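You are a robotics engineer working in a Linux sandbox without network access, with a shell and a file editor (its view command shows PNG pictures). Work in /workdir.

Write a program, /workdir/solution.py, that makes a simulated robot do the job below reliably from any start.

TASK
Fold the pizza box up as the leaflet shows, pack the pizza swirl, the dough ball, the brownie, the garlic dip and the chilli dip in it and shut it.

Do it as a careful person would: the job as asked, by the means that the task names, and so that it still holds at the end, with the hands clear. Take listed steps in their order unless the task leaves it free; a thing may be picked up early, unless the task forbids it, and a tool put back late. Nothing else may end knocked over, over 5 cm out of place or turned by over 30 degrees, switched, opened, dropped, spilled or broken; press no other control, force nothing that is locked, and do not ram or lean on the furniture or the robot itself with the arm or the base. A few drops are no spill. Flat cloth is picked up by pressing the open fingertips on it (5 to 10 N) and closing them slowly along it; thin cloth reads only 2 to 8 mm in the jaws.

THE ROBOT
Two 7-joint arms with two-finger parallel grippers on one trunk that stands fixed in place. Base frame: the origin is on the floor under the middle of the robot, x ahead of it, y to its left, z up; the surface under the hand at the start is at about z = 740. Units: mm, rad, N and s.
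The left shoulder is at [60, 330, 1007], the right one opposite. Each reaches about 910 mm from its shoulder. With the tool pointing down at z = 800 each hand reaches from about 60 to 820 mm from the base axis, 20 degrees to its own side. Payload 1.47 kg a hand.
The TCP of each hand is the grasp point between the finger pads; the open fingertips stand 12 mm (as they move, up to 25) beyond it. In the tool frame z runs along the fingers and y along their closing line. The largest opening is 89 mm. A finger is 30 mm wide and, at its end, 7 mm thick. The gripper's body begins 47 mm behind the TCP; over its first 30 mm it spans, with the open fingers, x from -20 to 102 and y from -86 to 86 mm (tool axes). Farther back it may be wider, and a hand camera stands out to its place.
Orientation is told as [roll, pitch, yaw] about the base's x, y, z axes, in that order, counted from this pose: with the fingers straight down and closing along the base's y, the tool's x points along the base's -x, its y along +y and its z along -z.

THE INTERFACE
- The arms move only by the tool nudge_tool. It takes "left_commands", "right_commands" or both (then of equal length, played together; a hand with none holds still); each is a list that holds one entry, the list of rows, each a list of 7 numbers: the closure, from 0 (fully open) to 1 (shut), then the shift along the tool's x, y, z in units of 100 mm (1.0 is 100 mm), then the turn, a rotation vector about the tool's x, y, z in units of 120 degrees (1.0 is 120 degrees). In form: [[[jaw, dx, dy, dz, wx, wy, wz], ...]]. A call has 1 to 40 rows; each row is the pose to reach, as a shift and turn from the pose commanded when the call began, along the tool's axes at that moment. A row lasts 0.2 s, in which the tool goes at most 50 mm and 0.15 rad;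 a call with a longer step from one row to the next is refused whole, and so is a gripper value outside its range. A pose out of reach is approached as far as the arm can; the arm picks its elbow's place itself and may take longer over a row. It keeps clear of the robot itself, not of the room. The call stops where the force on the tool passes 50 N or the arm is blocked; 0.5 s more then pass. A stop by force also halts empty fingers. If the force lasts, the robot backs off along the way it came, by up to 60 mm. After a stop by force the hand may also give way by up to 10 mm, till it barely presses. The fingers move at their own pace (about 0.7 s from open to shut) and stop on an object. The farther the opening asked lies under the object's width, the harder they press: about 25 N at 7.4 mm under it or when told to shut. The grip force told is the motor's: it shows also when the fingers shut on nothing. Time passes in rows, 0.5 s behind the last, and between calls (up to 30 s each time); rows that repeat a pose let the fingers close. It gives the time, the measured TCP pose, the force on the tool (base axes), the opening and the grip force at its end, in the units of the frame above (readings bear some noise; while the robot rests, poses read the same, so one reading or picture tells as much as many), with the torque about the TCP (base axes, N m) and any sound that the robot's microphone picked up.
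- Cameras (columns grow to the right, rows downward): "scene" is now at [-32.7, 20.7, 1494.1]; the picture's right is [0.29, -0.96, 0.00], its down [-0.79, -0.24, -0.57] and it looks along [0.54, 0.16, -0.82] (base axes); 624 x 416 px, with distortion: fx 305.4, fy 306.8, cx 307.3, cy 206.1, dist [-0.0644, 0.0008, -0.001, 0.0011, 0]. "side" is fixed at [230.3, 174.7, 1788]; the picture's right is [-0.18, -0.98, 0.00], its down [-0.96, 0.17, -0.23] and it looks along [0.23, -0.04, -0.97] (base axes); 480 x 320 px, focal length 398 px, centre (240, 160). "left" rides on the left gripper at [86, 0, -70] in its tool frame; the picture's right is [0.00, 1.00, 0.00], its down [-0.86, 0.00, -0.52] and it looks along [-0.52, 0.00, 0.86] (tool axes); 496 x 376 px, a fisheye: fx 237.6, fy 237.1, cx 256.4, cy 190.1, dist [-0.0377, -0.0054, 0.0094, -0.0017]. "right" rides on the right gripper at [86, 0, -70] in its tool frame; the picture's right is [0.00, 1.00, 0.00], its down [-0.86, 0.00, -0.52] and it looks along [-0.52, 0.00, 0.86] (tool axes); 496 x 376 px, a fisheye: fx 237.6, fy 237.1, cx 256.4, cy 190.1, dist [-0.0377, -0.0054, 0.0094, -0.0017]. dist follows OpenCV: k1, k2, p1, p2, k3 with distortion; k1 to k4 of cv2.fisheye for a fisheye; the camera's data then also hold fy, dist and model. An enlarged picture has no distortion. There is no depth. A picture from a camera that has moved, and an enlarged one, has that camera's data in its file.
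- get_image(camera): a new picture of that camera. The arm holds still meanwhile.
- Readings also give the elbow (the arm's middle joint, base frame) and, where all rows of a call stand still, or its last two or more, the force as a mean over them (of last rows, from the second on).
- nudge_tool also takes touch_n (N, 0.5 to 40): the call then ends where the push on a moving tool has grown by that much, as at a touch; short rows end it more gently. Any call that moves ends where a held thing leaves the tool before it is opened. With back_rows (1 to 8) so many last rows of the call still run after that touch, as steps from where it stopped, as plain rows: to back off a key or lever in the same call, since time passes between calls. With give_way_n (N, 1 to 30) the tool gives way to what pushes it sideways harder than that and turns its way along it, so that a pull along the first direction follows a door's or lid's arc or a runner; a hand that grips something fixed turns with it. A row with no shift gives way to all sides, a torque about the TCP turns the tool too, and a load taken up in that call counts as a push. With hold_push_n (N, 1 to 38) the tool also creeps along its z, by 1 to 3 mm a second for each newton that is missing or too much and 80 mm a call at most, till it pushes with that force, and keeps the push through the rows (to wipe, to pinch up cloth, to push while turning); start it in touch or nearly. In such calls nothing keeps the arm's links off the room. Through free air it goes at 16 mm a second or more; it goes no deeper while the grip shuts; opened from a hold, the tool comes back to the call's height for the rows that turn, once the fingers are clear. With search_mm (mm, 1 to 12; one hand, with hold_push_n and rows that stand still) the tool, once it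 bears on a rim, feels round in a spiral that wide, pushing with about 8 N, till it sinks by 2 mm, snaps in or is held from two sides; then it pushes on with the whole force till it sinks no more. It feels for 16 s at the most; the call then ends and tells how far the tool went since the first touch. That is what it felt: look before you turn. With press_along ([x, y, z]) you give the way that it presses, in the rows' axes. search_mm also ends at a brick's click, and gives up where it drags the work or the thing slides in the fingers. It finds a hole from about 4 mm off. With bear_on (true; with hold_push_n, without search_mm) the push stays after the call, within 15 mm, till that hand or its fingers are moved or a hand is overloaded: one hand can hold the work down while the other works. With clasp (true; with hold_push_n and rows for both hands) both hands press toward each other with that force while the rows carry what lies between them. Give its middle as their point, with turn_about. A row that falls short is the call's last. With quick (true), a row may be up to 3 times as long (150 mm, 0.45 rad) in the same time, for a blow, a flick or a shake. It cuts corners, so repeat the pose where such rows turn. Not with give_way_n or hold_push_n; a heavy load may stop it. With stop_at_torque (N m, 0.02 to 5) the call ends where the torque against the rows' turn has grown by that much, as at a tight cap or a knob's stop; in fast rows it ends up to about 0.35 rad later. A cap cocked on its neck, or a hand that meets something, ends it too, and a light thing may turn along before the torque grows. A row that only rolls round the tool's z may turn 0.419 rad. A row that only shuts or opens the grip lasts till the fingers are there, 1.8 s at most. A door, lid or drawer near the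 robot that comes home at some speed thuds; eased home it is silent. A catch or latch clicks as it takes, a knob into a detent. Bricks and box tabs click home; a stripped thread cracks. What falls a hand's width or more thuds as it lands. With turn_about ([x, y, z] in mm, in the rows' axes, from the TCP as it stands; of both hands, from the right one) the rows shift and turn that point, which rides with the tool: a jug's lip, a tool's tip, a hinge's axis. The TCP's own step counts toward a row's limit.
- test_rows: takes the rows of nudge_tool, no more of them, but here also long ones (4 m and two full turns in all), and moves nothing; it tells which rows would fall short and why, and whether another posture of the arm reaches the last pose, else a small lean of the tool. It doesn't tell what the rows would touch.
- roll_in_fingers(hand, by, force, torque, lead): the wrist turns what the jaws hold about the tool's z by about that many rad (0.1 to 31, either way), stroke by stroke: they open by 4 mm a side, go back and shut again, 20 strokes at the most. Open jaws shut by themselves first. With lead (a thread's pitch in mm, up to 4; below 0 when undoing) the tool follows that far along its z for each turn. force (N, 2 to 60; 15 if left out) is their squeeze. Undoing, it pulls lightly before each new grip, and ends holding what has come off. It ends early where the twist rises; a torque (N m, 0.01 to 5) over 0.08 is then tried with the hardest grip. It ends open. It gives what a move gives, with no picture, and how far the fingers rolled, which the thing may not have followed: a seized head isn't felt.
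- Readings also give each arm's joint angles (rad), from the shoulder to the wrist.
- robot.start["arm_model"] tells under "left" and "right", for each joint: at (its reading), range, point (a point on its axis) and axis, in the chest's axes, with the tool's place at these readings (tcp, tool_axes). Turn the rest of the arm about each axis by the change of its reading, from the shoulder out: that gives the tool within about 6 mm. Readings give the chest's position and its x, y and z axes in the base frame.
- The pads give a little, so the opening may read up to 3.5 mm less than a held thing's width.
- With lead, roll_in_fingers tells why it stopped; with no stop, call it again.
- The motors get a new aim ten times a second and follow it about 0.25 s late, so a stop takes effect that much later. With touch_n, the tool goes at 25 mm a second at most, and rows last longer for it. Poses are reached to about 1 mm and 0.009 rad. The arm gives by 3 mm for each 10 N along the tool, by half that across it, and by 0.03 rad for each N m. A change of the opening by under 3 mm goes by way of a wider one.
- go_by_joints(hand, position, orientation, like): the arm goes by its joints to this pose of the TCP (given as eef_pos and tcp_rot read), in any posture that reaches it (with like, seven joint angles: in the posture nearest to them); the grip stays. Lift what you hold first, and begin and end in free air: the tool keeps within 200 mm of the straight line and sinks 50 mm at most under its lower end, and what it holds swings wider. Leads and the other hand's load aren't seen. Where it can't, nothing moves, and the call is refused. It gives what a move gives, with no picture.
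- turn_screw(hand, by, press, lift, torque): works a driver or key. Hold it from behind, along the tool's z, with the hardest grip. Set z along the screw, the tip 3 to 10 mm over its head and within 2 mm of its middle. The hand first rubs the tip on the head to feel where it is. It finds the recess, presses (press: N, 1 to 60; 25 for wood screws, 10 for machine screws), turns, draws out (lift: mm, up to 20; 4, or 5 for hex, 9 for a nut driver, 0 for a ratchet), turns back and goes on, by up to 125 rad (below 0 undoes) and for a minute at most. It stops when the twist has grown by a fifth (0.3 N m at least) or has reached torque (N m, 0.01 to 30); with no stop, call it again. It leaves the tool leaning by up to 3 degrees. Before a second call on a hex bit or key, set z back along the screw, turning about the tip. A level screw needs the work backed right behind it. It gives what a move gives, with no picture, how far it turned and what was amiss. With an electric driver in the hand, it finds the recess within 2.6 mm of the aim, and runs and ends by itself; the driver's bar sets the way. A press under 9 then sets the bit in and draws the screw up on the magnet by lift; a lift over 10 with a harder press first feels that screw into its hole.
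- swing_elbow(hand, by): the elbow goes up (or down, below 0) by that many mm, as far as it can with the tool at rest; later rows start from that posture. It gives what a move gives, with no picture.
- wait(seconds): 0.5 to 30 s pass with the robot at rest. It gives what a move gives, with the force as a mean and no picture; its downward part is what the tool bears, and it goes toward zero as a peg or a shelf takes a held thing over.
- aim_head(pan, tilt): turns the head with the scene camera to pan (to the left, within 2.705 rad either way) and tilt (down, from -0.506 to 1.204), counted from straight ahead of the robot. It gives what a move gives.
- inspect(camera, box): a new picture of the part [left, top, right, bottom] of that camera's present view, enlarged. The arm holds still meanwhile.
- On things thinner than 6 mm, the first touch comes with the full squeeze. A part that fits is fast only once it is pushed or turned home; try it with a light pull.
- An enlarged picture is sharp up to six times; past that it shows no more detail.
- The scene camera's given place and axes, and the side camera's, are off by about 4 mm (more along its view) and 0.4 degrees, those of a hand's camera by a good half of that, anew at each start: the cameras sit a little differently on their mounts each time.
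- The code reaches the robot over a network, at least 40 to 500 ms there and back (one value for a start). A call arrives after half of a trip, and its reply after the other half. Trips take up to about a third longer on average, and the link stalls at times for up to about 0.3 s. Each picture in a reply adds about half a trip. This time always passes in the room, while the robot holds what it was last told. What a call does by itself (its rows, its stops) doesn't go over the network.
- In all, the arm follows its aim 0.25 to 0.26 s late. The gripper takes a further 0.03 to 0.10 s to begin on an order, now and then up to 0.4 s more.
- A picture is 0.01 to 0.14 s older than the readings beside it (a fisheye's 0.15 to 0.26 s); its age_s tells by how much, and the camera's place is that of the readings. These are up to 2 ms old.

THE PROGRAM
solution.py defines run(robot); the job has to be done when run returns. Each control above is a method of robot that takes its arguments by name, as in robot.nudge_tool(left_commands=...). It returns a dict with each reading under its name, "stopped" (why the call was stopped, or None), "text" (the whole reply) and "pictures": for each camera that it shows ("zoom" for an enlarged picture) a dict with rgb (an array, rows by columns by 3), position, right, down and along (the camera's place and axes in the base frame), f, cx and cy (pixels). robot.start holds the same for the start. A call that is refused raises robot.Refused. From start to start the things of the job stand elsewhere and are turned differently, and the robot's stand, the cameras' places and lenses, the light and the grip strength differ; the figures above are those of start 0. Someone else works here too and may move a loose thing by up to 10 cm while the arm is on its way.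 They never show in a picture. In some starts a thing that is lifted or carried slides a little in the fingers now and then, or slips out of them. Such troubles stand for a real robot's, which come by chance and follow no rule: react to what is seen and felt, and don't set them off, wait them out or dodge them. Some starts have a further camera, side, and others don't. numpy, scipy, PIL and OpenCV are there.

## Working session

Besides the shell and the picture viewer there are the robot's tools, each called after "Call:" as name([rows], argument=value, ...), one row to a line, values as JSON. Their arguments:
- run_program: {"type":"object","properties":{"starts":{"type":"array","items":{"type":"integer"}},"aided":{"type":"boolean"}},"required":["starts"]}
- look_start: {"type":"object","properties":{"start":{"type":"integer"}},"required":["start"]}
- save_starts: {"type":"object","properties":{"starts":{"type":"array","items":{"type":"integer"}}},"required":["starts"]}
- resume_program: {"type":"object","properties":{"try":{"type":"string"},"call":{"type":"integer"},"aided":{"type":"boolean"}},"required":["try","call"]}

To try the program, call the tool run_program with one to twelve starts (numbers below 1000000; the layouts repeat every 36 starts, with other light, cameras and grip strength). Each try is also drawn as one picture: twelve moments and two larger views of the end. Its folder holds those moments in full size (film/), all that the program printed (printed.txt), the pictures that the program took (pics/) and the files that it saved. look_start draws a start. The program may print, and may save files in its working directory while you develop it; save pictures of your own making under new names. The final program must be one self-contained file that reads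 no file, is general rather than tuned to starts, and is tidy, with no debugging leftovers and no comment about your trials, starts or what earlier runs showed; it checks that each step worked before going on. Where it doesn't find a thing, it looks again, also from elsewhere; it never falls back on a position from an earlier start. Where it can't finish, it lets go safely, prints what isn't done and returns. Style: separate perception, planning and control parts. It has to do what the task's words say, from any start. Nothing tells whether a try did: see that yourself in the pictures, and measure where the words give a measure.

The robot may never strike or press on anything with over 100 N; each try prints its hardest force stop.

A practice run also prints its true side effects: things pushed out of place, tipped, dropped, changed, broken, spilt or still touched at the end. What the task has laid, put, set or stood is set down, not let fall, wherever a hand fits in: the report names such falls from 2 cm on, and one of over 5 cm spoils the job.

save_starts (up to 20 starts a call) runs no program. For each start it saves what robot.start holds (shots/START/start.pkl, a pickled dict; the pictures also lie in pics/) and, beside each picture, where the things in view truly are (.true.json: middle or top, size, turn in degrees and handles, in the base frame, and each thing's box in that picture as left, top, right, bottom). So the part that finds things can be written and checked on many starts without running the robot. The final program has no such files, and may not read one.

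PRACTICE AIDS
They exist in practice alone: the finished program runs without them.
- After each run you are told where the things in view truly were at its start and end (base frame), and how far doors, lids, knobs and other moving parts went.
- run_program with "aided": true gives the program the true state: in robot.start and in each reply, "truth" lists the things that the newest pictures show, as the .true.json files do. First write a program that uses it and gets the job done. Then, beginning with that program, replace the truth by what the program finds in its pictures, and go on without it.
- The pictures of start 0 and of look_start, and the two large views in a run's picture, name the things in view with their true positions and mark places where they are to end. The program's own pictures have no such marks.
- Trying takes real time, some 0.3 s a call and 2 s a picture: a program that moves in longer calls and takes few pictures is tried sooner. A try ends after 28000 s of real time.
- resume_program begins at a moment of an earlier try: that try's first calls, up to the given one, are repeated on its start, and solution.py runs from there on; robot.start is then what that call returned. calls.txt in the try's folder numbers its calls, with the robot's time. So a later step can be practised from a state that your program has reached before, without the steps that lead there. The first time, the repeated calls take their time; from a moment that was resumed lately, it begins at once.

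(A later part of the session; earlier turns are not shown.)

```bash
cd /workdir; cat src/p0_model.py src/p2_plan.py
```

```text
"""Fold a flat pizza box, pack five things in it and shut it, with two arms.

The file has five parts: models (card, arms), perception, planning, control and the job.

Box frame: origin on the table under the middle of the box's floor, Y toward the front wall,
X toward the far side wall, Z up. Lengths are in mm, angles in degrees, forces in N.
"""
import re
from collections import namedtuple

import cv2
import numpy as np
from scipy.optimize import least_squares
from scipy.spatial.transform import Rotation

# =============================================================================================
# Models
# =============================================================================================

HANDS = ("left", "right")
TABLE_Z = 740.0
CARD = 3.0
X, Y, Z = np.eye(3)


class Trouble(Exception):
    """A step did not work."""


def vec(*values):
    return np.array(values, float)


def sin(angle):
    return np.sin(np.radians(angle))


def cos(angle):
    return np.cos(np.radians(angle))


def unit(v):
    return v / np.maximum(np.linalg.norm(v, axis=-1, keepdims=True), 1e-9)


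def turn(axis, angle):
    return Rotation.from_rotvec(np.asarray(axis) * np.radians(angle)).as_matrix()


def wrap(angle, middle=0.0):
    return (angle - middle + 180) % 360 - 180 + middle


class Frame:
    """A place and a heading on the table."""

    def __init__(self, x=0.0, y=0.0, yaw=0.0):
        self.x, self.y, self.yaw = x, y, yaw
        self.origin = vec(x, y, TABLE_Z)
        self.axes = turn(Z, yaw)

    def to_base(self, points):
        return np.asarray(points, float) @ self.axes.T + self.origin

    def from_base(self, points):
        return (np.asarray(points, float) - self.origin) @ self.axes

    def gap(self, other):
        """How far the two frames' boxes lie apart, the turn counted at the lid."""
        return np.hypot(self.x - other.x, self.y - other.y) + 4 * abs(wrap(self.yaw - other.yaw))


class Panel:
    """One flat piece of the blank, with the crease that joins it to its parent."""

    def __init__(self, parent, hinge, out, outline):
        self.parent, self.hinge, self.out = parent, vec(*hinge, CARD / 2), out
        self.outline = np.array(outline, float)
        self.length = np.max((self.outline - self.hinge[:2]) @ out[:2])
        sense = np.sign(cv2.contourArea(self.outline.astype(np.float32), True))
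        rim, normal = [], []
        for a, b in zip(self.outline, np.roll(self.outline, -1, 0)):
            count = max(1, round(np.linalg.norm(b - a) / 4))
            along = unit(b - a)
            rim += [a + (b - a) * (i + 0.5) / count for i in range(count)]
            normal += [sense * vec(along[1], -along[0])] * count
        self.rim = np.c_[rim, np.zeros(len(rim))]
        self.normal = np.c_[normal, np.zeros(len(rim))]
        low, high = self.outline.min(0), self.outline.max(0)
        grid = np.mgrid[low[0] + 2:high[0]:7, low[1] + 2:high[1]:7].reshape(2, -1).T
        inner = [p for p in grid if cv2.pointPolygonTest(self.outline.astype(np.float32), tuple(p), True) > 1.5]
        self.face = np.c_[np.r_[inner, (self.rim - 1.5 * self.normal)[:, :2]], np.full(len(inner) + len(rim), CARD / 2)]


def die_cut():
    """The blank's panels, parents first."""
    def strip(half, y0, y1):
        return [(-half, y0), (half, y0), (half, y1), (-half, y1)]

    tabbed = [(87.2, 206.7), (67, 206.7), (65, 209.8), (36, 209.8), (34, 206.7)]
    panels = {
        "floor": Panel(None, (0, 0), Y, strip(91.5, -96.5, 96.5)),
        "front wall": Panel("floor", (0, 96.5), Y, strip(92.5, 96.5, 149.5)),
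        "wall top": Panel("front wall", (0, 149.5), Y, strip(88.7, 149.5, 156.3)),
        "inner wall": Panel("wall top", (0, 156.3), Y, [(-87.2, 156.3), (87.2, 156.3)] + tabbed + [(-x, y) for x, y in tabbed[::-1]]),
        "back wall": Panel("floor", (0, -96.5), -Y, strip(91.4, -149.7, -96.5)),
        "lid": Panel("back wall", (0, -149.7), -Y, strip(88.2, -333, -149.7)),
        "flap": Panel("lid", (0, -333), -Y, [(-82, -333), (82, -333), (70.5, -377.5), (-70.5, -377.5)]),
    }
    side = [(91.5, -93.5), (144.4, -93.5), (144.4, 93.5), (91.5, 93.5)]
    ear = [(94.8, 93.3), (142.4, 93.3), (142.4, 133), (132.6, 153), (94.8, 153)]
    wing = [(87, -156), (97, -158.4), (105, -164.5), (114, -174), (123, -188.5), (131.8, -205), (131.8, -309),
            (87, -326)]
    for name, s in (("far", 1), ("near", -1)):
        panels[f"{name} side"] = Panel("floor", (91.5 * s, 0), s * X, np.multiply(side, (s, 1)))
        panels[f"{name} wing"] = Panel("lid", (87 * s, -260), s * X, np.multiply(wing, (s, 1)))
        for end, e in (("front", 1), ("back", -1)):
            panels[f"{name} {end} ear"] = Panel(f"{name} side", (118 * s, 93.3 * e), e * Y, np.multiply(ear, (s, e)))
    return panels


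PANELS = die_cut()


def folded(angles):
    """For each panel, the rotation and shift that carry it from the flat blank to its place."""
    places = {}
    for name, panel in PANELS.items():
        rot, shift = places.get(panel.parent, (np.eye(3), np.zeros(3)))
        own = turn(np.cross(panel.out, Z), angles.get(name, 0.0))
        places[name] = rot @ own, rot @ (panel.hinge - own @ panel.hinge) + shift
    return places


def placed(places, name, points):
    rot, shift = places[name]
    return points @ rot.T + shift


def carried_by(name):
    """A panel and all that hang on it."""
    return [name] + [n for child, p in PANELS.items() if p.parent == name for n in carried_by(child)]


Food = namedtuple("Food", "length width height")
FOODS = {
    "pizza swirl": Food(53, 53, 23),
    "dough ball": Food(46, 46, 29),
    "brownie": Food(48, 42, 21),
    "garlic dip": Food(47, 47, 24),
    "chilli dip": Food(47, 47, 24),
}
BOARD = 10.0

TOOL_DOWN = np.diag([-1.0, 1.0, -1.0])
FULL_OPENING = 89.0


def finger_reach(opening):
    """How far the fingertips stand beyond the TCP: the fingers swing on parallel links."""
    return np.sqrt(55 ** 2 - (opening / 2 - 9.035) ** 2) - 30.04


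class ArmModel:
    """Kinematics and springiness of one arm."""

    JOINT_GIVE = vec(0.8, 1.2, 1.3, 0.8, 1.5, 2.0, 1.0) * 1e-6

    def __init__(self, start, hand):
        model, chest = start["arm_model"][hand], vec(*start["chest position"])
        self.zero, self.axes = vec(*model["at"]), unit(np.array(model["axis"], float))
        self.points = np.array(model["point"]) + chest
        self.tcp = vec(*model["tcp"]) + chest
        self.shoulder = self.points[0]

    def chain(self, joints):
        """The joints' axes and points, and the TCP, at these joint angles."""
        rot, shift, axes, points = np.eye(3), np.zeros(3), [], []
        for axis, point, change in zip(self.axes, self.points, np.array(joints) - self.zero):
            axes.append(rot @ axis)
            points.append(rot @ point + shift)
            step = Rotation.from_rotvec(axes[-1] * change).as_matrix()
            rot, shift = step @ rot, step @ (shift - points[-1]) + points[-1]
        return np.array(axes), np.array(points), rot @ self.tcp + shift

    def give(self, joints):
        """How far the tool yields to a force, in mm per N, as a matrix in base axes."""
        axes, points, tcp = self.chain(joints)
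        jacobian = np.cross(axes, tcp + 22 * unit(tcp - points[6]) - points).T
        return jacobian @ np.diag(self.JOINT_GIVE) @ jacobian.T + 0.2 * np.eye(3)


def tool_pose(reading, hand):
    rot = Rotation.from_euler("xyz", reading[f"{hand}_tcp_rot"]).as_matrix() @ TOOL_DOWN
    return vec(*reading[f"{hand}_eef_pos"]), rot


def robot_capsules(arms, reading):
    """Both arms and grippers as (end, end, radius, owner), for telling what they hide."""
    capsules = []
    for hand, arm in arms.items():
        _, p, _ = arm.chain(reading[f"{hand}_joint angles"])
        tcp, rot = tool_pose(reading, hand)
        half = reading[f"{hand}_width"] / 2
        capsules += [(p[0] - 270 * Z, p[0], 75, None), (p[0], p[3], 85, None), (p[3], p[4], 95, None),
                     (p[4], p[6], 65, hand)]
        parts = [((0, -35, -72), (0, 35, -72), 38, None), ((0, -25, -120), (0, 25, -120), 42, hand),
                 ((86, 0, -70), (30, 0, -110), 24, hand), ((-70, 0, -100), (-30, 0, -120), 24, hand)]
        for s in (-1, 1):
            parts += [((0, s * (half + 4), 16), (0, s * (half + 8), -20), 19, None),
                      ((0, s * (half + 14), -20), (0, s * (half / 2 + 36), -50), 22, None)]
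        capsules += [(tcp + rot @ a, tcp + rot @ b, r, owner) for a, b, r, owner in parts]
    return capsules


# =============================================================================================
# Planning
# =============================================================================================

def pose(point, yaw, lean=(0, 0), opening=0.0, pad=0.0):
    """A hand's pose in the box frame, as one array that can be interpolated.

    `point` is the middle between the fingertips or, with `pad` at +-1, the end of one finger's pad.
    `lean` is a level vector: the way and the angle by which the back of the hand leans.
    """
    return np.r_[point, yaw, lean[:2], opening, pad].astype(float)


def pad_pose(point, out, yaw, lean, opening):
    """The pad of the finger on the side `out` ends at `point`, and the hand leans that way."""
    return pose(point, yaw, lean * out, opening, np.sign(out @ turn(Z, yaw) @ Y))


def changed(original, point=None, shift=(0, 0, 0), height=None, opening=None):
    new = original.copy()
    new[:3] = (original[:3] if point is None else point) + shift
    new[2] = new[2] if height is None else height
    new[6] = new[6] if opening is None else opening
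    return new


def pose_to_tool(frame, p):
    rot = frame.axes @ turn(vec(-p[5], p[4], 0), 1) @ turn(Z, p[3]) @ TOOL_DOWN
    return frame.to_base(p[:3]) - rot @ vec(0, p[7] * p[6] / 2, finger_reach(p[6])), rot, p[6]


def tool_to_pose(frame, tcp, rot, opening, pad, yaw_near):
    back = -frame.axes.T @ rot[:, 2]
    lean = np.degrees(np.arccos(np.clip(back[2], -1, 1))) * unit(back[:2])
    upright = turn(vec(lean[1], -lean[0], 0), 1) @ frame.axes.T @ rot @ TOOL_DOWN
    point = frame.from_base(tcp + rot @ vec(0, pad * opening / 2, finger_reach(opening)))
    return pose(point, wrap(np.degrees(np.arctan2(upright[1, 0], upright[0, 0])), yaw_near), lean, opening, pad)


# ---- Where the blank has to lie --------------------------------------------------------------

WRIST = 271.0
REACH = 695.0

Needs = namedtuple("Needs", "panels clear on_table wrists")


def line(a, b):
    return np.linspace(vec(*a, 0), vec(*b, 0), int(np.hypot(*np.subtract(a, b)) / 15) + 2)


TRAY_NEEDS = Needs(
    panels=list(PANELS),
    clear=np.r_[line((-45, 245), (55, 245)), line((205, -150), (205, 150))],
    on_table=np.array([(-166, -15, 0), (-166, 15, 0), (-110, -96, 0), (-110, 96, 0)]),
    wrists={"left": [(246, 0), (-163, 93)], "right": [(-132, 0), (-80, -77)]})
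LID_NEEDS = Needs(
    panels=["floor", "lid", "flap", "far wing", "near wing"],
    clear=np.r_[line((-45, -420), (45, -420)), line((190, -300), (190, -220)), line((-170, -300), (-170, -220)),
                line((-92, 125), (92, 125))],
    on_table=np.array([(-154, -275, 0), (-154, -245, 0), (-110, 96, 0)]),
    wrists={"left": [(0, -110)], "right": [(234, -260), (0, -300)]})


def choose_place(room, arms, needs, now):
    """The pose of the blank that best leaves the hands the room and the reach that they need."""
    outline = np.concatenate([PANELS[name].rim[::6] for name in needs.panels])
    spots = table_grid(np.arange(280, 660, 4.0), np.arange(-60, 380, 4.0), 0).reshape(-1, 1, 3)
    best = (np.inf, now)
    for yaw in range(-15, 16, 3):
        def at(points):
            return spots + points @ turn(Z, yaw).T

        def lack(room_left):
            return np.maximum(-room_left, 0).max(1) ** 2

        cost = 10 * lack(room.clearance(at(outline)) - 4) + lack(room.clearance(at(needs.clear)))
        cost += 20 * lack(room.inland(at(needs.on_table)))
        for hand, points in needs.wrists.items():
            span = np.linalg.norm((at(np.c_[points, np.zeros(len(points))]) - arms[hand].shoulder)[..., :2], axis=-1)
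            cost += 4 * lack(REACH - span) + 0.03 * lack(span - 290)
        x, y = spots[:, 0, 0], spots[:, 0, 1]
        cost += 0.002 * ((x - 440) ** 2 + (y - 110) ** 2) + 0.4 * yaw ** 2
        i = np.argmin(cost)
        if cost[i] < best[0]:
            best = (cost[i], Frame(x[i], y[i], yaw))
    return best[1]


def drag_holds(room, frame, goal):
    """Where two fingertips press on the blank to slide it: on the floor, and on a borne part of the lid."""
    spots = np.mgrid[-60:61:20, -280:-199:20, CARD:CARD + 1].reshape(3, -1).T
    free = np.min([[room.inland(f.to_base(spots)) - 30, room.clearance(f.to_base(spots)) - 50] for f in (frame, goal)], (0, 1))
    spot = spots[np.argmax(np.minimum(free, 0) - 0.01 * np.hypot(spots[:, 0], spots[:, 1] + 240))]
    return {"left": pose((0, 10, CARD), -180, (0, 15)), "right": pose(spot, -180, (0, -8))}


def drag_path(press, frame, goal, overshoot):
    """The poses of a fingertip that stays on its spot of the blank while the blank goes to the goal."""
    path = []
    for share in np.linspace(0, overshoot, 9)[1:]:
        swing = share * wrap(goal.yaw - frame.yaw)
        stage = Frame(frame.x + share * (goal.x - frame.x), frame.y + share * (goal.y - frame.y), frame.yaw + swing)
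        path.append(pose(frame.from_base(stage.to_base(press[:3])), press[3] + swing, turn(Z, swing)[:2, :2] @ press[4:6]))
    return path


# ---- Folding a panel that lies flat ----------------------------------------------------------

FOLD_OPENING = 40.0


class Crease:
    """How one hand folds a panel: the card springs back by about a third, so it is bent well past its place."""

    def __init__(self, name, hand, yaw, over=0, least=0, depth=10, hinge=None, length=None, lean=20):
        panel = PANELS[name]
        self.name, self.hand, self.yaw, self.over, self.least = name, hand, yaw, over, least
        self.depth, self.lean, self.out = depth, lean, panel.out
        self.hinge = panel.hinge * (1, 1, 0) if hinge is None else vec(*hinge, 0)
        self.length = length or panel.length

    def along(self, angle):
        return self.out * cos(angle) + Z * sin(angle)

    def pad_at(self, point, lean=None):
        return pad_pose(point, self.out, self.yaw, self.lean if lean is None else lean, FOLD_OPENING)

    def beside(self, gap, height, lean=None):
        return self.pad_at(self.hinge + self.out * (self.length + gap) + height * Z, lean)

    def behind(self, angle):
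        """The pad behind the panel when that stands at this angle."""
        contact = max(angle, 90 - self.lean)
        edge = self.hinge + CARD / 2 * Z + self.length * self.along(angle)
        return self.pad_at(edge - self.depth * self.along(contact) + CARD / 2 * self.along(contact - 90))

    def sweep(self, start, end):
        return [self.behind(a) for a in np.linspace(start, end, int(abs(end - start) / 9) + 2)]


FAR_SIDE = Crease("far side", "left", -90, over=154, least=80, depth=12)
NEAR_SIDE = Crease("near side", "right", -90, over=154, least=80, depth=12)
INNER_WALL = Crease("inner wall", "left", -180, hinge=(0, 151), length=55.7)
BACK_WALL = Crease("back wall", "right", -180, over=110, depth=20, length=276, lean=45)
NEAR_WING = Crease("near wing", "right", -270, over=164, least=86)
FAR_WING = Crease("far wing", "right", -270, over=164, least=86)
FLAP = Crease("flap", "right", -180, over=100, least=30)

RIGHT_HOLDS_FLOOR = pose((-48, 0, CARD), 0, (-18, 0))
LEFT_HOLDS_FLOOR = pose((45, 0, CARD), -180, (18, 0))
RIGHT_HOLDS_TRAY = pose((-10, -30, CARD), 0, (-15, -10))
LEFT_HOLDS_TRAY = pose((0, 10, CARD), -180, (0, 20))
LEFT_HOLDS_LID = pose((0, -245, CARD), -180, (0, 30))


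def ear_path(hand, side, end):
    """Shut fingers sweep an ear of a standing side wall far in: the way down to it, in, and out again."""
    own_side = side == (1 if hand == "left" else -1)

    def behind(angle, gap=0.0, height=14):
        along, normal = vec(-side * sin(angle), end * cos(angle), 0), vec(side * cos(angle), end * sin(angle), 0)
        point = vec(92 * side, 93.3 * end, height) + 35 * along + normal * (gap + 1.5 + np.abs(normal) @ (15, 11, 0))
        return pose(point, -180 if hand == "left" else 0, (10 * side * own_side * np.clip(angle / 90, 0, 1), 8 * end))

    return ([behind(-50, 9, 85), behind(-50, 9)],
            [behind(a) for a in list(range(-45, 0, 15)) + list(range(0, 156, 5))],
            [behind(a) for a in range(155, 69, -10)] + [behind(70, 25), behind(70, 25, 85)])


# ---- The double front wall -------------------------------------------------------------------

def upright(angle):
    return Y * cos(angle) + Z * sin(angle)


def on_inner_wall(front, top, inner, distance):
    """A point of the inner wall's outer face, at these angles of the three creases."""
    total = front + top + inner
    return (PANELS["front wall"].hinge + 53 * upright(front) + 6.8 * upright(front + top)
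            + distance * upright(total) + CARD / 2 * upright(total - 90))


def front_pose(point, opening, lean):
    return pad_pose(point, Y, -180, lean, opening)


def front_raise_path():
    """One pad goes under the lifted inner wall and creases the front wall upright."""
    under = [front_pose((0, 214, 7), 40, 20), front_pose((0, 196, 7), 40, 20)]
    up = [front_pose(on_inner_wall(a, 12, 22, 28), 40, 35 - a / 7) for a in range(10, 91, 10)]
    away = [front_pose(on_inner_wall(a, 12, 22, 28), 40, 22) for a in range(90, 39, -10)]
    return under, up, away + [front_pose((0, 190, 70), 46, 25), front_pose((5, 215, 58), 46, 48)]


def front_roll_path():
    """The outer pad stays on the front wall while the inner fingertip rolls the inner wall over the ears."""
    def stage(front, top, inner, distance, lean, opening=None):
        tip = on_inner_wall(front, top, inner, distance) + 10 * X
        opening = opening or (97.5 - tip[1]) / cos(lean)
        return front_pose(tip + opening * upright(-lean), opening, lean)

    return ([stage(a, 13, 10, 31, lean, 46) for a, lean in ((50, 48), (60, 55), (75, 55), (85, 55))],
            [stage(90, *s) for s in ((28, 17, 31, 55), (40, 19, 32, 46), (50, 20, 33, 38), (62, 21, 34, 30),
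                                     (73, 22, 35, 22), (83, 25, 36, 14), (88, 32, 37, 8), (88, 47, 38, 3),
                                     (88, 62, 39, 0), (88, 75, 40, 0))] + [front_pose((10, 98.5, 18), 11, 0)])


def seat_pose(tilt, height, opening):
    """The jaws round the double wall, tilted so that the palm's edge can press on the wall's top."""
    return pose((10 + 0.4 * tilt, 93.3, height), -180, (-tilt, 0), opening)


# ---- Packing ---------------------------------------------------------------------------------

SLOTS = {"brownie": (0, 32), "pizza swirl": (33, -35), "dough ball": (-33, -35),
         "garlic dip": (-52, 32), "chilli dip": (52, 32)}
CARRY_HEIGHT = 82.0

Grasp = namedtuple("Grasp", "yaw lean width")


def reaching_lean(point, shoulder):
    """The least lean toward the shoulder with which the hand reaches a base-frame point."""
    away = (point - shoulder)[:2]
    return -unit(away) * np.degrees(np.arcsin(np.clip((np.linalg.norm(away) - REACH) / WRIST, 0, 0.7)))


def choose_grasp(name, sighting, shoulder, obstacles):
    """A grasp from above, in base axes, whose fingers keep clear of these (point, radius) obstacles."""
    food, away = FOODS[name], sighting.point - shoulder
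    natural = np.degrees(np.arctan2(away[1], away[0])) - 180
    lean = reaching_lean(sighting.point, shoulder)
    options = [(natural + a, food.length) for a in range(-80, 81, 10)]
    if name == "brownie":
        options = [(natural + wrap(2 * (sighting.yaw + a - natural)) / 2, w) for a, w in ((90, food.length), (0, food.width))]

    def cost(option):
        closing = turn(Z, option[0]) @ Y
        fingers = [sighting.point + s * (option[1] / 2 + 16) * closing + t * np.cross(Z, closing)
                   for s in (-1, 1) for t in (-12, 12)]
        gap = min([np.linalg.norm((f - p)[:2]) - r for f in fingers for p, r in obstacles] + [20])
        return -10 * gap + abs(option[0] - natural) * (0.2 + np.linalg.norm(lean) / 4)

    yaw, width = min(options, key=cost)
    across = (turn(Z, yaw) @ X)[:2]
    return Grasp(yaw, across * (lean @ lean) / (lean @ across) if lean.any() else lean, width)


# ---- Shutting --------------------------------------------------------------------------------

BACK_HINGE = PANELS["back wall"].hinge
LID_HINGE = BACK_HINGE + 53 * Z


def shut_fingers_on(point, normal, lean):
    """The right hand's shut fingers, leaning back, against a panel's face at `point`."""
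    back, side = upright(90 + lean), upright(lean)
    stand_off = max(abs(half * side @ normal) - k * back @ normal for k, half in ((0, 6.5), (8.5, 13)))
    return pad_pose(point + normal * (CARD / 2 + stand_off), -Y, -180, lean, 0)


def under_lid(angle, lean=60):
    return shut_fingers_on(BACK_HINGE + 222 * upright(180 - angle), upright(270 - angle), lean)


def on_lid(slope, distance, opening, lean):
    """The right hand's upper finger on the lid; as it opens, the lower finger gets behind the back wall."""
    point, normal = LID_HINGE + distance * upright(slope), upright(slope + 90)
    if opening == 0:
        return shut_fingers_on(point, normal, lean)
    point = point + normal * (CARD / 2 + 7 * max(0, sin(slope - lean))) - opening * upright(lean)
    return pad_pose(point, -Y, -180, lean, opening)


def on_flap(slope, angle, distance, lean):
    """The left hand's lower pad on the flap."""
    point = LID_HINGE + 183.3 * upright(slope) + distance * upright(slope - angle)
    return front_pose(point + CARD / 2 * upright(slope - angle + 90), 30, lean)


LID_LOWERING = [on_lid(*s) for s in ((78, 162, 0, 60), (65, 150, 0, 55), (55, 140, 0, 48), (47, 128, 20, 42),
                                     (40, 105, 60, 34), (33, 82, 85, 28), (25, 71, 83, 37))]
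LID_FOLLOWING = [on_lid(18, 60, 77, 40), on_lid(11, 50, 70, 43)]
FLAP_TUCKING = [on_flap(*s) for s in ((25, 70, 23, 50), (23, 90, 23, 50), (21, 110, 23, 55), (18, 124, 23, 60),
                                      (14, 125, 21, 60), (11, 123, 20, 60))]
```

```bash
cd /workdir; cat src/p3_ctl.py; cat dev/wrap.py dev/build.py
```

```text
# =============================================================================================
# Control
# =============================================================================================

class Slipped(Trouble):
    """What the hand carried has left the fingers."""


class Hands:
    """Moves the arms through poses given in the box frame, and does the moves that go by feel."""

    def __init__(self, robot, arms, eyes):
        self.robot, self.arms, self.eyes = robot, arms, eyes
        self.reading = robot.start
        self.aim = {hand: (*tool_pose(self.reading, hand), self.opening(hand)) for hand in HANDS}
        self.pressing, self.carrying, self.clicks = set(), False, 0

    # ---- Readings ----

    def opening(self, hand):
        return float(np.clip(self.reading[f"{hand}_width"], 0, FULL_OPENING))

    def force(self, hand, mean=False):
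        force = (mean and self.reading.get(f"{hand}_mean force")) or self.reading[f"{hand}_contact_force"]
        return vec(*force) @ self.eyes.frame.axes

    def give(self, hand):
        axes = self.eyes.frame.axes
        return axes.T @ self.arms[hand].give(self.reading[f"{hand}_joint angles"]) @ axes

    def as_pose(self, hand, tool, pad):
        joints, arm, frame = self.reading[f"{hand}_joint angles"], self.arms[hand], self.eyes.frame
        axes, points, _ = arm.chain(joints)
        away = points[5] - arm.shoulder
        twist = -joints[6] * np.sign(axes[6] @ tool[1][:, 2])
        return tool_to_pose(frame, *tool, pad, np.degrees(np.arctan2(away[1], away[0]) + twist) - 180 - frame.yaw)

    def aimed(self, hand, pad=0.0):
        return self.as_pose(hand, self.aim[hand], pad)

    def measured(self, hand, pad=0.0):
        return self.as_pose(hand, (*tool_pose(self.reading, hand), self.opening(hand)), pad)

    # ---- Plain moves ----

    def rows(self, paths, step):
        """Cuts the hands' paths, played together, into rows of (tcp, rotation, opening)."""
        frame = self.eyes.frame
        last = {hand: self.aimed(hand, path[0][7]) for hand, path in paths.items()}
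        rows = []
        for i in range(max(map(len, paths.values()))):
            goal = {hand: path[min(i, len(path) - 1)] for hand, path in paths.items()}
            changes = [goal[hand] - last[hand] for hand in paths]
            count = int(np.ceil(max(max(np.linalg.norm(d[:3]) / step, abs(d[6]) / max(step, 8),
                                        (abs(d[3]) + np.hypot(*d[4:6])) / 7.5, 0.1) for d in changes)))
            rows += [{hand: pose_to_tool(frame, last[hand] + (goal[hand] - last[hand]) * k / count) for hand in paths}
                     for k in range(1, count + 1)]
            last = goal
        return rows

    def send(self, rows, **options):
        commands = {}
        for hand in rows[0]:
            tcp, rot, _ = self.aim[hand]
            commands[f"{hand}_commands"] = [[
                [float(np.clip(1 - opening / FULL_OPENING, 0, 1)), *((p - tcp) @ rot / 100).tolist(),
                 *(Rotation.from_matrix(rot.T @ r).as_rotvec() / np.radians(120)).tolist()]
                for p, r, opening in (row[hand] for row in rows)]]
        self.reading = self.eyes.reading = self.robot.nudge_tool(**commands, **options)
        self.clicks += sum(text.count("click") for text in self.reading["text"].split("\n") if text.startswith("heard"))
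        self.aim.update(rows[-1])
        return self.reading["stopped"]

    def take_aim(self, hand, loaded=False):
        """Sets the hand's aim from its reading, where the robot has changed it or the two have drifted apart."""
        tcp, rot = tool_pose(self.reading, hand)
        if loaded:
            tcp = tcp - self.eyes.frame.axes @ self.give(hand) @ self.force(hand)
        self.aim[hand] = (tcp, rot, self.aim[hand][2])

    def move(self, step=40.0, rest=0, touch=None, **paths):
        """Plays paths (left=[poses], right=[poses]) at `step` mm a row, then `rest` still rows.

        With `touch` (N) the move ends where the hand meets something; the result tells whether it did.
        """
        rows = self.rows(paths, step)
        rows += rows[-1:] * rest
        while rows:
            count = next((i for i, row in enumerate(rows) if i == 40 or any(
                np.trace(self.aim[h][1].T @ row[h][1]) < -0.7 for h in paths)), len(rows))
            stopped = self.send(rows[:count], **({"touch_n": touch} if touch else {}))
            if stopped:
                row = re.search(r"row (\d+)", stopped)
                count = min(int(row.group(1)), count) if row else count
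                self.aim.update(rows[count - 1])
                touched = "as much as was asked" in stopped
                for hand in paths:
                    self.take_aim(hand, loaded=touched)
                if touched:
                    return True
                if "left the tool" not in stopped:
                    raise Trouble(stopped)
                if self.carrying:
                    raise Slipped(stopped)
                if count < len(rows):
                    self.move(step=step, **{h: [self.as_pose(h, rows[count - 1][h], 0)] for h in paths})
            else:
                self.check_arrival(paths)
            rows = rows[count:]
        return False

    def check_arrival(self, hands):
        for hand in hands:
            tcp, rot = tool_pose(self.reading, hand)
            miss, load = np.linalg.norm(tcp - self.aim[hand][0]), np.linalg.norm(self.force(hand))
            short = re.search(f"{hand} hand out of reach.*", self.reading["text"])
            if short and miss > 4 + load:
                raise Trouble(short.group(0))
            if load < 1.6 and (miss > 1.5 or Rotation.from_matrix(rot.T @ self.aim[hand][1]).magnitude() > 0.015):
                self.take_aim(hand)

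    def wait(self, seconds):
        self.reading = self.eyes.reading = self.robot.wait(seconds=seconds)

    def travel(self, height=90.0, **goals):
        """Goes up to a safe height, across, and down to the goals."""
        paths = {}
        for hand, goal in goals.items():
            start = self.aimed(hand, goal[7])
            paths[hand] = [changed(start, height=max(start[2], height)), changed(goal, height=max(goal[2], height)), goal]
        self.move(**paths)

    # ---- Moves by feel ----

    def push(self, hand, path, direction, force, rest, **options):
        """Plays a path while the tool creeps along `direction` so as to keep pushing with `force`."""
        rows = self.rows({hand: path}, 20)
        along = self.eyes.frame.axes @ direction @ self.aim[hand][1]
        stopped = self.send(rows + rows[-1:] * rest, hold_push_n=float(force), press_along=along.tolist(), **options)
        self.take_aim(hand, loaded=not stopped)
        if stopped and "left the tool" not in stopped:
            raise Trouble(stopped)

    def touch_down(self, hand, spot):
        self.move(**{hand: [changed(spot, shift=8 * Z)]})
        if not self.move(step=2, touch=3, **{hand: [changed(spot, shift=-7 * Z)]}):
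            raise Trouble("the fingertips found nothing to press on")

    def hold_down(self, hand, spot, force):
        """Presses the card straight down with shut fingertips: the aim goes as far past it as the arm yields."""
        self.touch_down(hand, spot)
        self.pressing.add(hand)
        for share in (0.6, 1.0, 1.0):
            missing = share * force * Z - self.force(hand, mean=True)
            if np.linalg.norm(missing) > 3:
                self.move(step=5, rest=3, **{hand: [changed(self.aimed(hand), shift=-self.give(hand) @ missing)]})

    def let_go(self, *hands):
        """Takes the push off along the way that the arm has yielded, so that the card stays put."""
        spots = {hand: changed(self.aimed(hand), self.measured(hand)[:3]) for hand in hands if hand in self.pressing}
        self.pressing -= set(hands)
        if spots:
            self.move(step=6, **{hand: [spot, changed(spot, shift=9 * Z)] for hand, spot in spots.items()})

    def drag(self, holds, goal, force=13):
        """Slides the blank to `goal` under two fingertips."""
        frame, paths = self.eyes.frame, {}
        self.travel(**{hand: changed(spot, shift=25 * Z) for hand, spot in holds.items()})
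        for hand, spot in holds.items():
            self.touch_down(hand, spot)
            self.pressing.add(hand)
        for hand, spot in holds.items():
            path = drag_path(spot, frame, goal, 1.15)
            push = self.give(hand) @ (force * Z)
            pull = self.give(hand) @ (0.3 * force * unit(path[-1][:3] - spot[:3]))
            paths[hand] = [changed(spot, shift=-push)] * 2 + [changed(p, shift=pull - push) for p in path]
        self.move(step=8, rest=1, **paths)
        self.let_go(*holds)

    def lift_edge(self, crease, angles, force=13):
        """Lifts a panel off the table by friction: a pad presses on its cut edge and follows its arc.

        Tells whether the edge stayed on the pad.
        """
        hand, out, length = crease.hand, crease.out, crease.length
        self.travel(**{hand: crease.beside(8, 9, 6)})
        start = crease.beside(6, 0.7, 6)
        self.move(step=3, rest=2, **{hand: [changed(start, shift=-self.give(hand) @ (3 * Z))]})
        creep = unit(np.minimum(-self.give(hand) @ out, vec(np.inf, np.inf, 0)))
        self.push(hand, [self.aimed(hand, start[7])], creep, -creep @ (force * out + 0.45 * force * Z), 11)
        edge = self.measured(hand, start[7])[:3]
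        if self.force(hand) @ out < 0.4 * force or abs((edge - crease.hinge) @ out - length) > 8:
            return False
        for angle in angles:
            point, now = self.edge_angle(crease, edge)
            load = force * crease.along(angle) - min(250, 14 * angle) / length * crease.along(angle + 90)
            self.take_aim(hand)
            spring = self.give(hand) @ (self.force(hand) - load)
            path = [changed(start, point + length * (crease.along(now + (angle - now) * s) - crease.along(now)) + spring * s)
                    for s in (0.25, 0.5, 0.75, 1)]
            self.push(hand, path, -crease.along((angle + now) / 2), force, 2)
            if self.force(hand) @ crease.along(angle) < 0.3 * force:
                return False
        self.lifted_from = edge
        return True

    def edge_angle(self, crease, flat_edge):
        point = self.measured(crease.hand, crease.beside(0, 0)[7])[:3]
        arm = point - flat_edge + crease.length * crease.out
        return point, np.degrees(np.arctan2(arm[2], arm @ crease.out))

    def release_edge(self, crease):
        """Lets a lifted panel spring back part of the way, and leaves it."""
        point, now = self.edge_angle(crease, self.lifted_from)
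        path = [crease.pad_at(point + crease.length * (crease.along(now - 20 * s) - crease.along(now))
                              - (1 - s) * self.give(crease.hand) @ self.force(crease.hand), 6) for s in (0.25, 0.5, 0.75, 1)]
        self.move(**{crease.hand: path + [changed(path[-1], shift=15 * crease.out)]})

    def bend_over(self, crease, angle, seconds):
        """Gets a pad under a lifted panel, bends it to `angle` and keeps it there. Gives its resistance."""
        hand, end = crease.hand, crease.behind(angle)
        self.move(step=8, **{hand: [crease.beside(9, 5)]})
        self.move(step=8, rest=2, **{hand: [crease.beside(-4, 5)] + crease.sweep(30, angle)})
        for _ in range(round(seconds / 1.7)):
            miss = (end - self.measured(hand, end[7]))[:3] * (np.linalg.norm(self.force(hand)) < 18)
            miss *= 0.8 * min(1, 6 / max(np.linalg.norm(miss), 0.1))
            self.move(rest=5, **{hand: [changed(self.aimed(hand, end[7]), shift=miss)]})
        resistance = self.force(hand, mean=True) @ crease.along(angle - 90)
        clear = crease.hinge + 35 * crease.out
        self.move(step=15, **{hand: crease.sweep(angle, 70) + [crease.pad_at(clear + 45 * Z), crease.pad_at(clear + 90 * Z, 12)]})
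        return resistance


# ================= development wrapper =================
import pickle, base64, zlib, traceback, time as _time
np.set_printoptions(precision=1, suppress=True, linewidth=220)
SHORT={'left side':'Fs','right side':'Ns','left front ear':'Ffe','right front ear':'Nfe','left back ear':'Fbe','right back ear':'Nbe','front wall':'f1','wall top':'f2','inner wall':'f3','back wall':'k1','lid':'k2','lid flap':'k3','left lid wing':'Fw','right lid wing':'Nw'}
_print=print; _out=open('out.txt','w')
def print(*a):
    import re
    _out.write(re.sub(r'np\.\w+\(([^()]*)\)',r'\1',' '.join(map(str,a)))+'\n'); _out.flush()
    if str(a[0]).startswith(('FAILED','END')): _print(*a)
class Spy:
    def __init__(s, robot, n=0):
        s._r=robot; s.n=n; s.start=robot.start; s.Refused=robot.Refused; s.T={}; s.job=None; s.log=open('calls_log.txt','w'); s.t=robot.start['t']; s.note(robot.start)
    def note(s,r):
        s.t=r.get('t',s.t)
        for t in r.get('truth') or []: s.T[t['name'].replace('pizza box ','')]=t
    def angles(s):
        return ' '.join('%s=%.0f'%(v,s.T[k]['now']) for k,v in SHORT.items() if k in s.T and abs(s.T[k]['now'])>.7)
    def __getattr__(s,name):
        f=getattr(s._r,name)
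        def call(**k):
            try: r=f(**k)
            except s.Refused as e:
                print('REFUSED',name,e); raise
            s.n+=1; s.note(r)
            if name in('nudge_tool','wait','go_by_joints','swing_elbow'):
                who=traceback.extract_stack()[:-1]; who='>'.join(f.name for f in who if f.name not in('run','send','<lambda>','<module>','<genexpr>','_run_module_as_main','_run_code','run_path','_run_module_code','move'))[-60:]
                o='%d t=%.0f %s'%(s.n,s.t,who)
                if s.job:
                    H=s.job.hands; old=H.reading; H.reading=r
                    for h in HANDS:
                        if h+'_commands' in k or h in H.pressing:
                            m=H.measured(h); o+=' | %s%s n%d %s y%.0f l%s w%.1f F%s'%(h[0].upper(),'' if h+'_commands' in k else '(still)',len(k.get(h+'_commands',[[]])[0]),m[:3],m[3],m[4:6].round(),m[6],H.force(h))
                    H.reading=old
                notes=[l for l in r['text'].split('\n') if any(w in l for w in('out of reach','heard','leant','stopped','short'))]
                o+=' '+s.angles() if r.get('truth') else ''
                s.log.write(o+''.join('\n      ! '+l[:260] for l in notes)+'\n'); s.log.flush()
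                for l in notes:
                    if 'out of reach' in l or 'leant' in l or 'thud' in l: print('   !!',s.n,who[-30:],l[:200])
            return r
        return call
_locate=Eyes.locate; LOOKS=[]
def locate(self,*a,**k):
    old=self.frame; v=_locate(self,*a,**k); s=self.robot; f=self.frame; b=s.T.get('pizza box')
    o='  look#%d t=%.0f %s moved %s'%(s.n,s.t,vec(f.x,f.y,f.yaw) if v else 'FAILED',vec(f.x-old.x,f.y-old.y,f.yaw-old.yaw))
    if b: o+=' err %s tilt %s %s'%(vec(f.x-b['centre'][0],f.y-b['centre'][1],wrap(f.yaw-b['yaw']-180)),b['tilt'],s.angles())
    print(o); s.log.write(o+'\n')
    import hashlib,copy
    LOOKS.append(dict(n=s.n,reading={k:x for k,x in self.reading.items() if k!='pictures'},frame=(f.x,f.y,f.yaw),angles=dict(self.angles),firm=list(self.firm),mounts=copy.deepcopy(self.mounts),truth=copy.deepcopy(s.T),
        views=[(x.camera,hashlib.md5(np.ascontiguousarray(x.data['rgb']).tobytes()).hexdigest()) for x in v or []]))
    pickle.dump(LOOKS,open('looks.pkl','wb'))
    return v
Eyes.locate=locate
def snapshot(job,spy,i):
    e,h=job.eyes,job.hands
    plain=lambda o,skip:{k:v for k,v in o.__dict__.items() if k not in skip}
    d=dict(step=i,n=spy.n,arms={k:a.__dict__ for k,a in job.arms.items()},eyes=plain(e,('robot','arms','frame','room','scene','reading')),frame=(e.frame.x,e.frame.y,e.frame.yaw),room=e.room and e.room.__dict__,
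           hands=plain(h,('robot','arms','eyes','reading')),job=plain(job,('robot','arms','eyes','hands','sightings')),reading={k:v for k,v in h.reading.items() if k not in('pictures',)})
    open('state_%d.bin'%i,'wb').write(zlib.compress(pickle.dumps(d)))
def run(robot):
    st=STATE and pickle.loads(zlib.decompress(base64.b64decode(STATE)))
    spy=Spy(robot,st['n'] if st else 0); first=0
    if st:
        class A(ArmModel):
            def __init__(s,start,hand): s.__dict__.update(st['arms'][hand])
        globals()['ArmModel']=A; spy.start=st['reading']
    job=Job(spy); spy.job=job
    if st:
        first=st['step']; job.eyes.__dict__.update(st['eyes']); job.eyes.frame=Frame(*st['frame']); job.hands.__dict__.update(st['hands']); job.__dict__.update(st['job'])
        job.eyes.room=Room.__new__(Room); job.eyes.room.__dict__=st['room']; job.eyes.view('scene')
    t0=_time.time()
    try:
        for i,(name,step) in enumerate(job.steps()):
            if i<first: continue
            if i>first or not st: snapshot(job,spy,i)
            if i>=STOP: break
            print('== %d %s (call %d, t=%.0f, real %.0f)'%(i,name,spy.n,spy.t,_time.time()-t0)); spy.log.write('== %d %s\n'%(i,name))
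            step()
        print('END t=%.0f'%spy.t,spy.angles())
    except Exception as e:
        print('FAILED call',spy.n,repr(e)[:300],'@',' > '.join('%s:%d'%(f.name,f.lineno) for f in traceback.extract_tb(e.__traceback__)[1:]),spy.angles())
        for c in('scene','left','right'): job.eyes.view(c)
        job.withdraw()
"""build.py [stop=N] [from=RUN:STEP] [final] [extra=FILE]"""
import sys,base64,pickle,zlib,glob
a=dict((x.split('=')+[1])[:2] for x in sys.argv[1:])
src=''.join(open(f'/workdir/src/{n}.py').read() for n in('p0_model','p1_see','p2_plan','p3_ctl','p4_job'))
if 'final' not in a:
    st=None
    if 'from' in a:
        r,k=a['from'].split(':'); f=glob.glob(f'/workdir/runs/{r}*/state_{k}.bin')[0]; b=open(f,'rb').read(); st=base64.b64encode(b).decode()
        print(f,'resume at call',pickle.loads(zlib.decompress(b))['n'])
    src+=open('/workdir/dev/wrap.py').read()+f'\nSTOP={a.get("stop",99)}\nSTATE={st!r}\n'
    if 'extra' in a: src+=open(a['extra']).read()
open('/workdir/solution.py','w').write(src); compile(src,'s','exec'); print(len(src.split('\n')),'lines')
```

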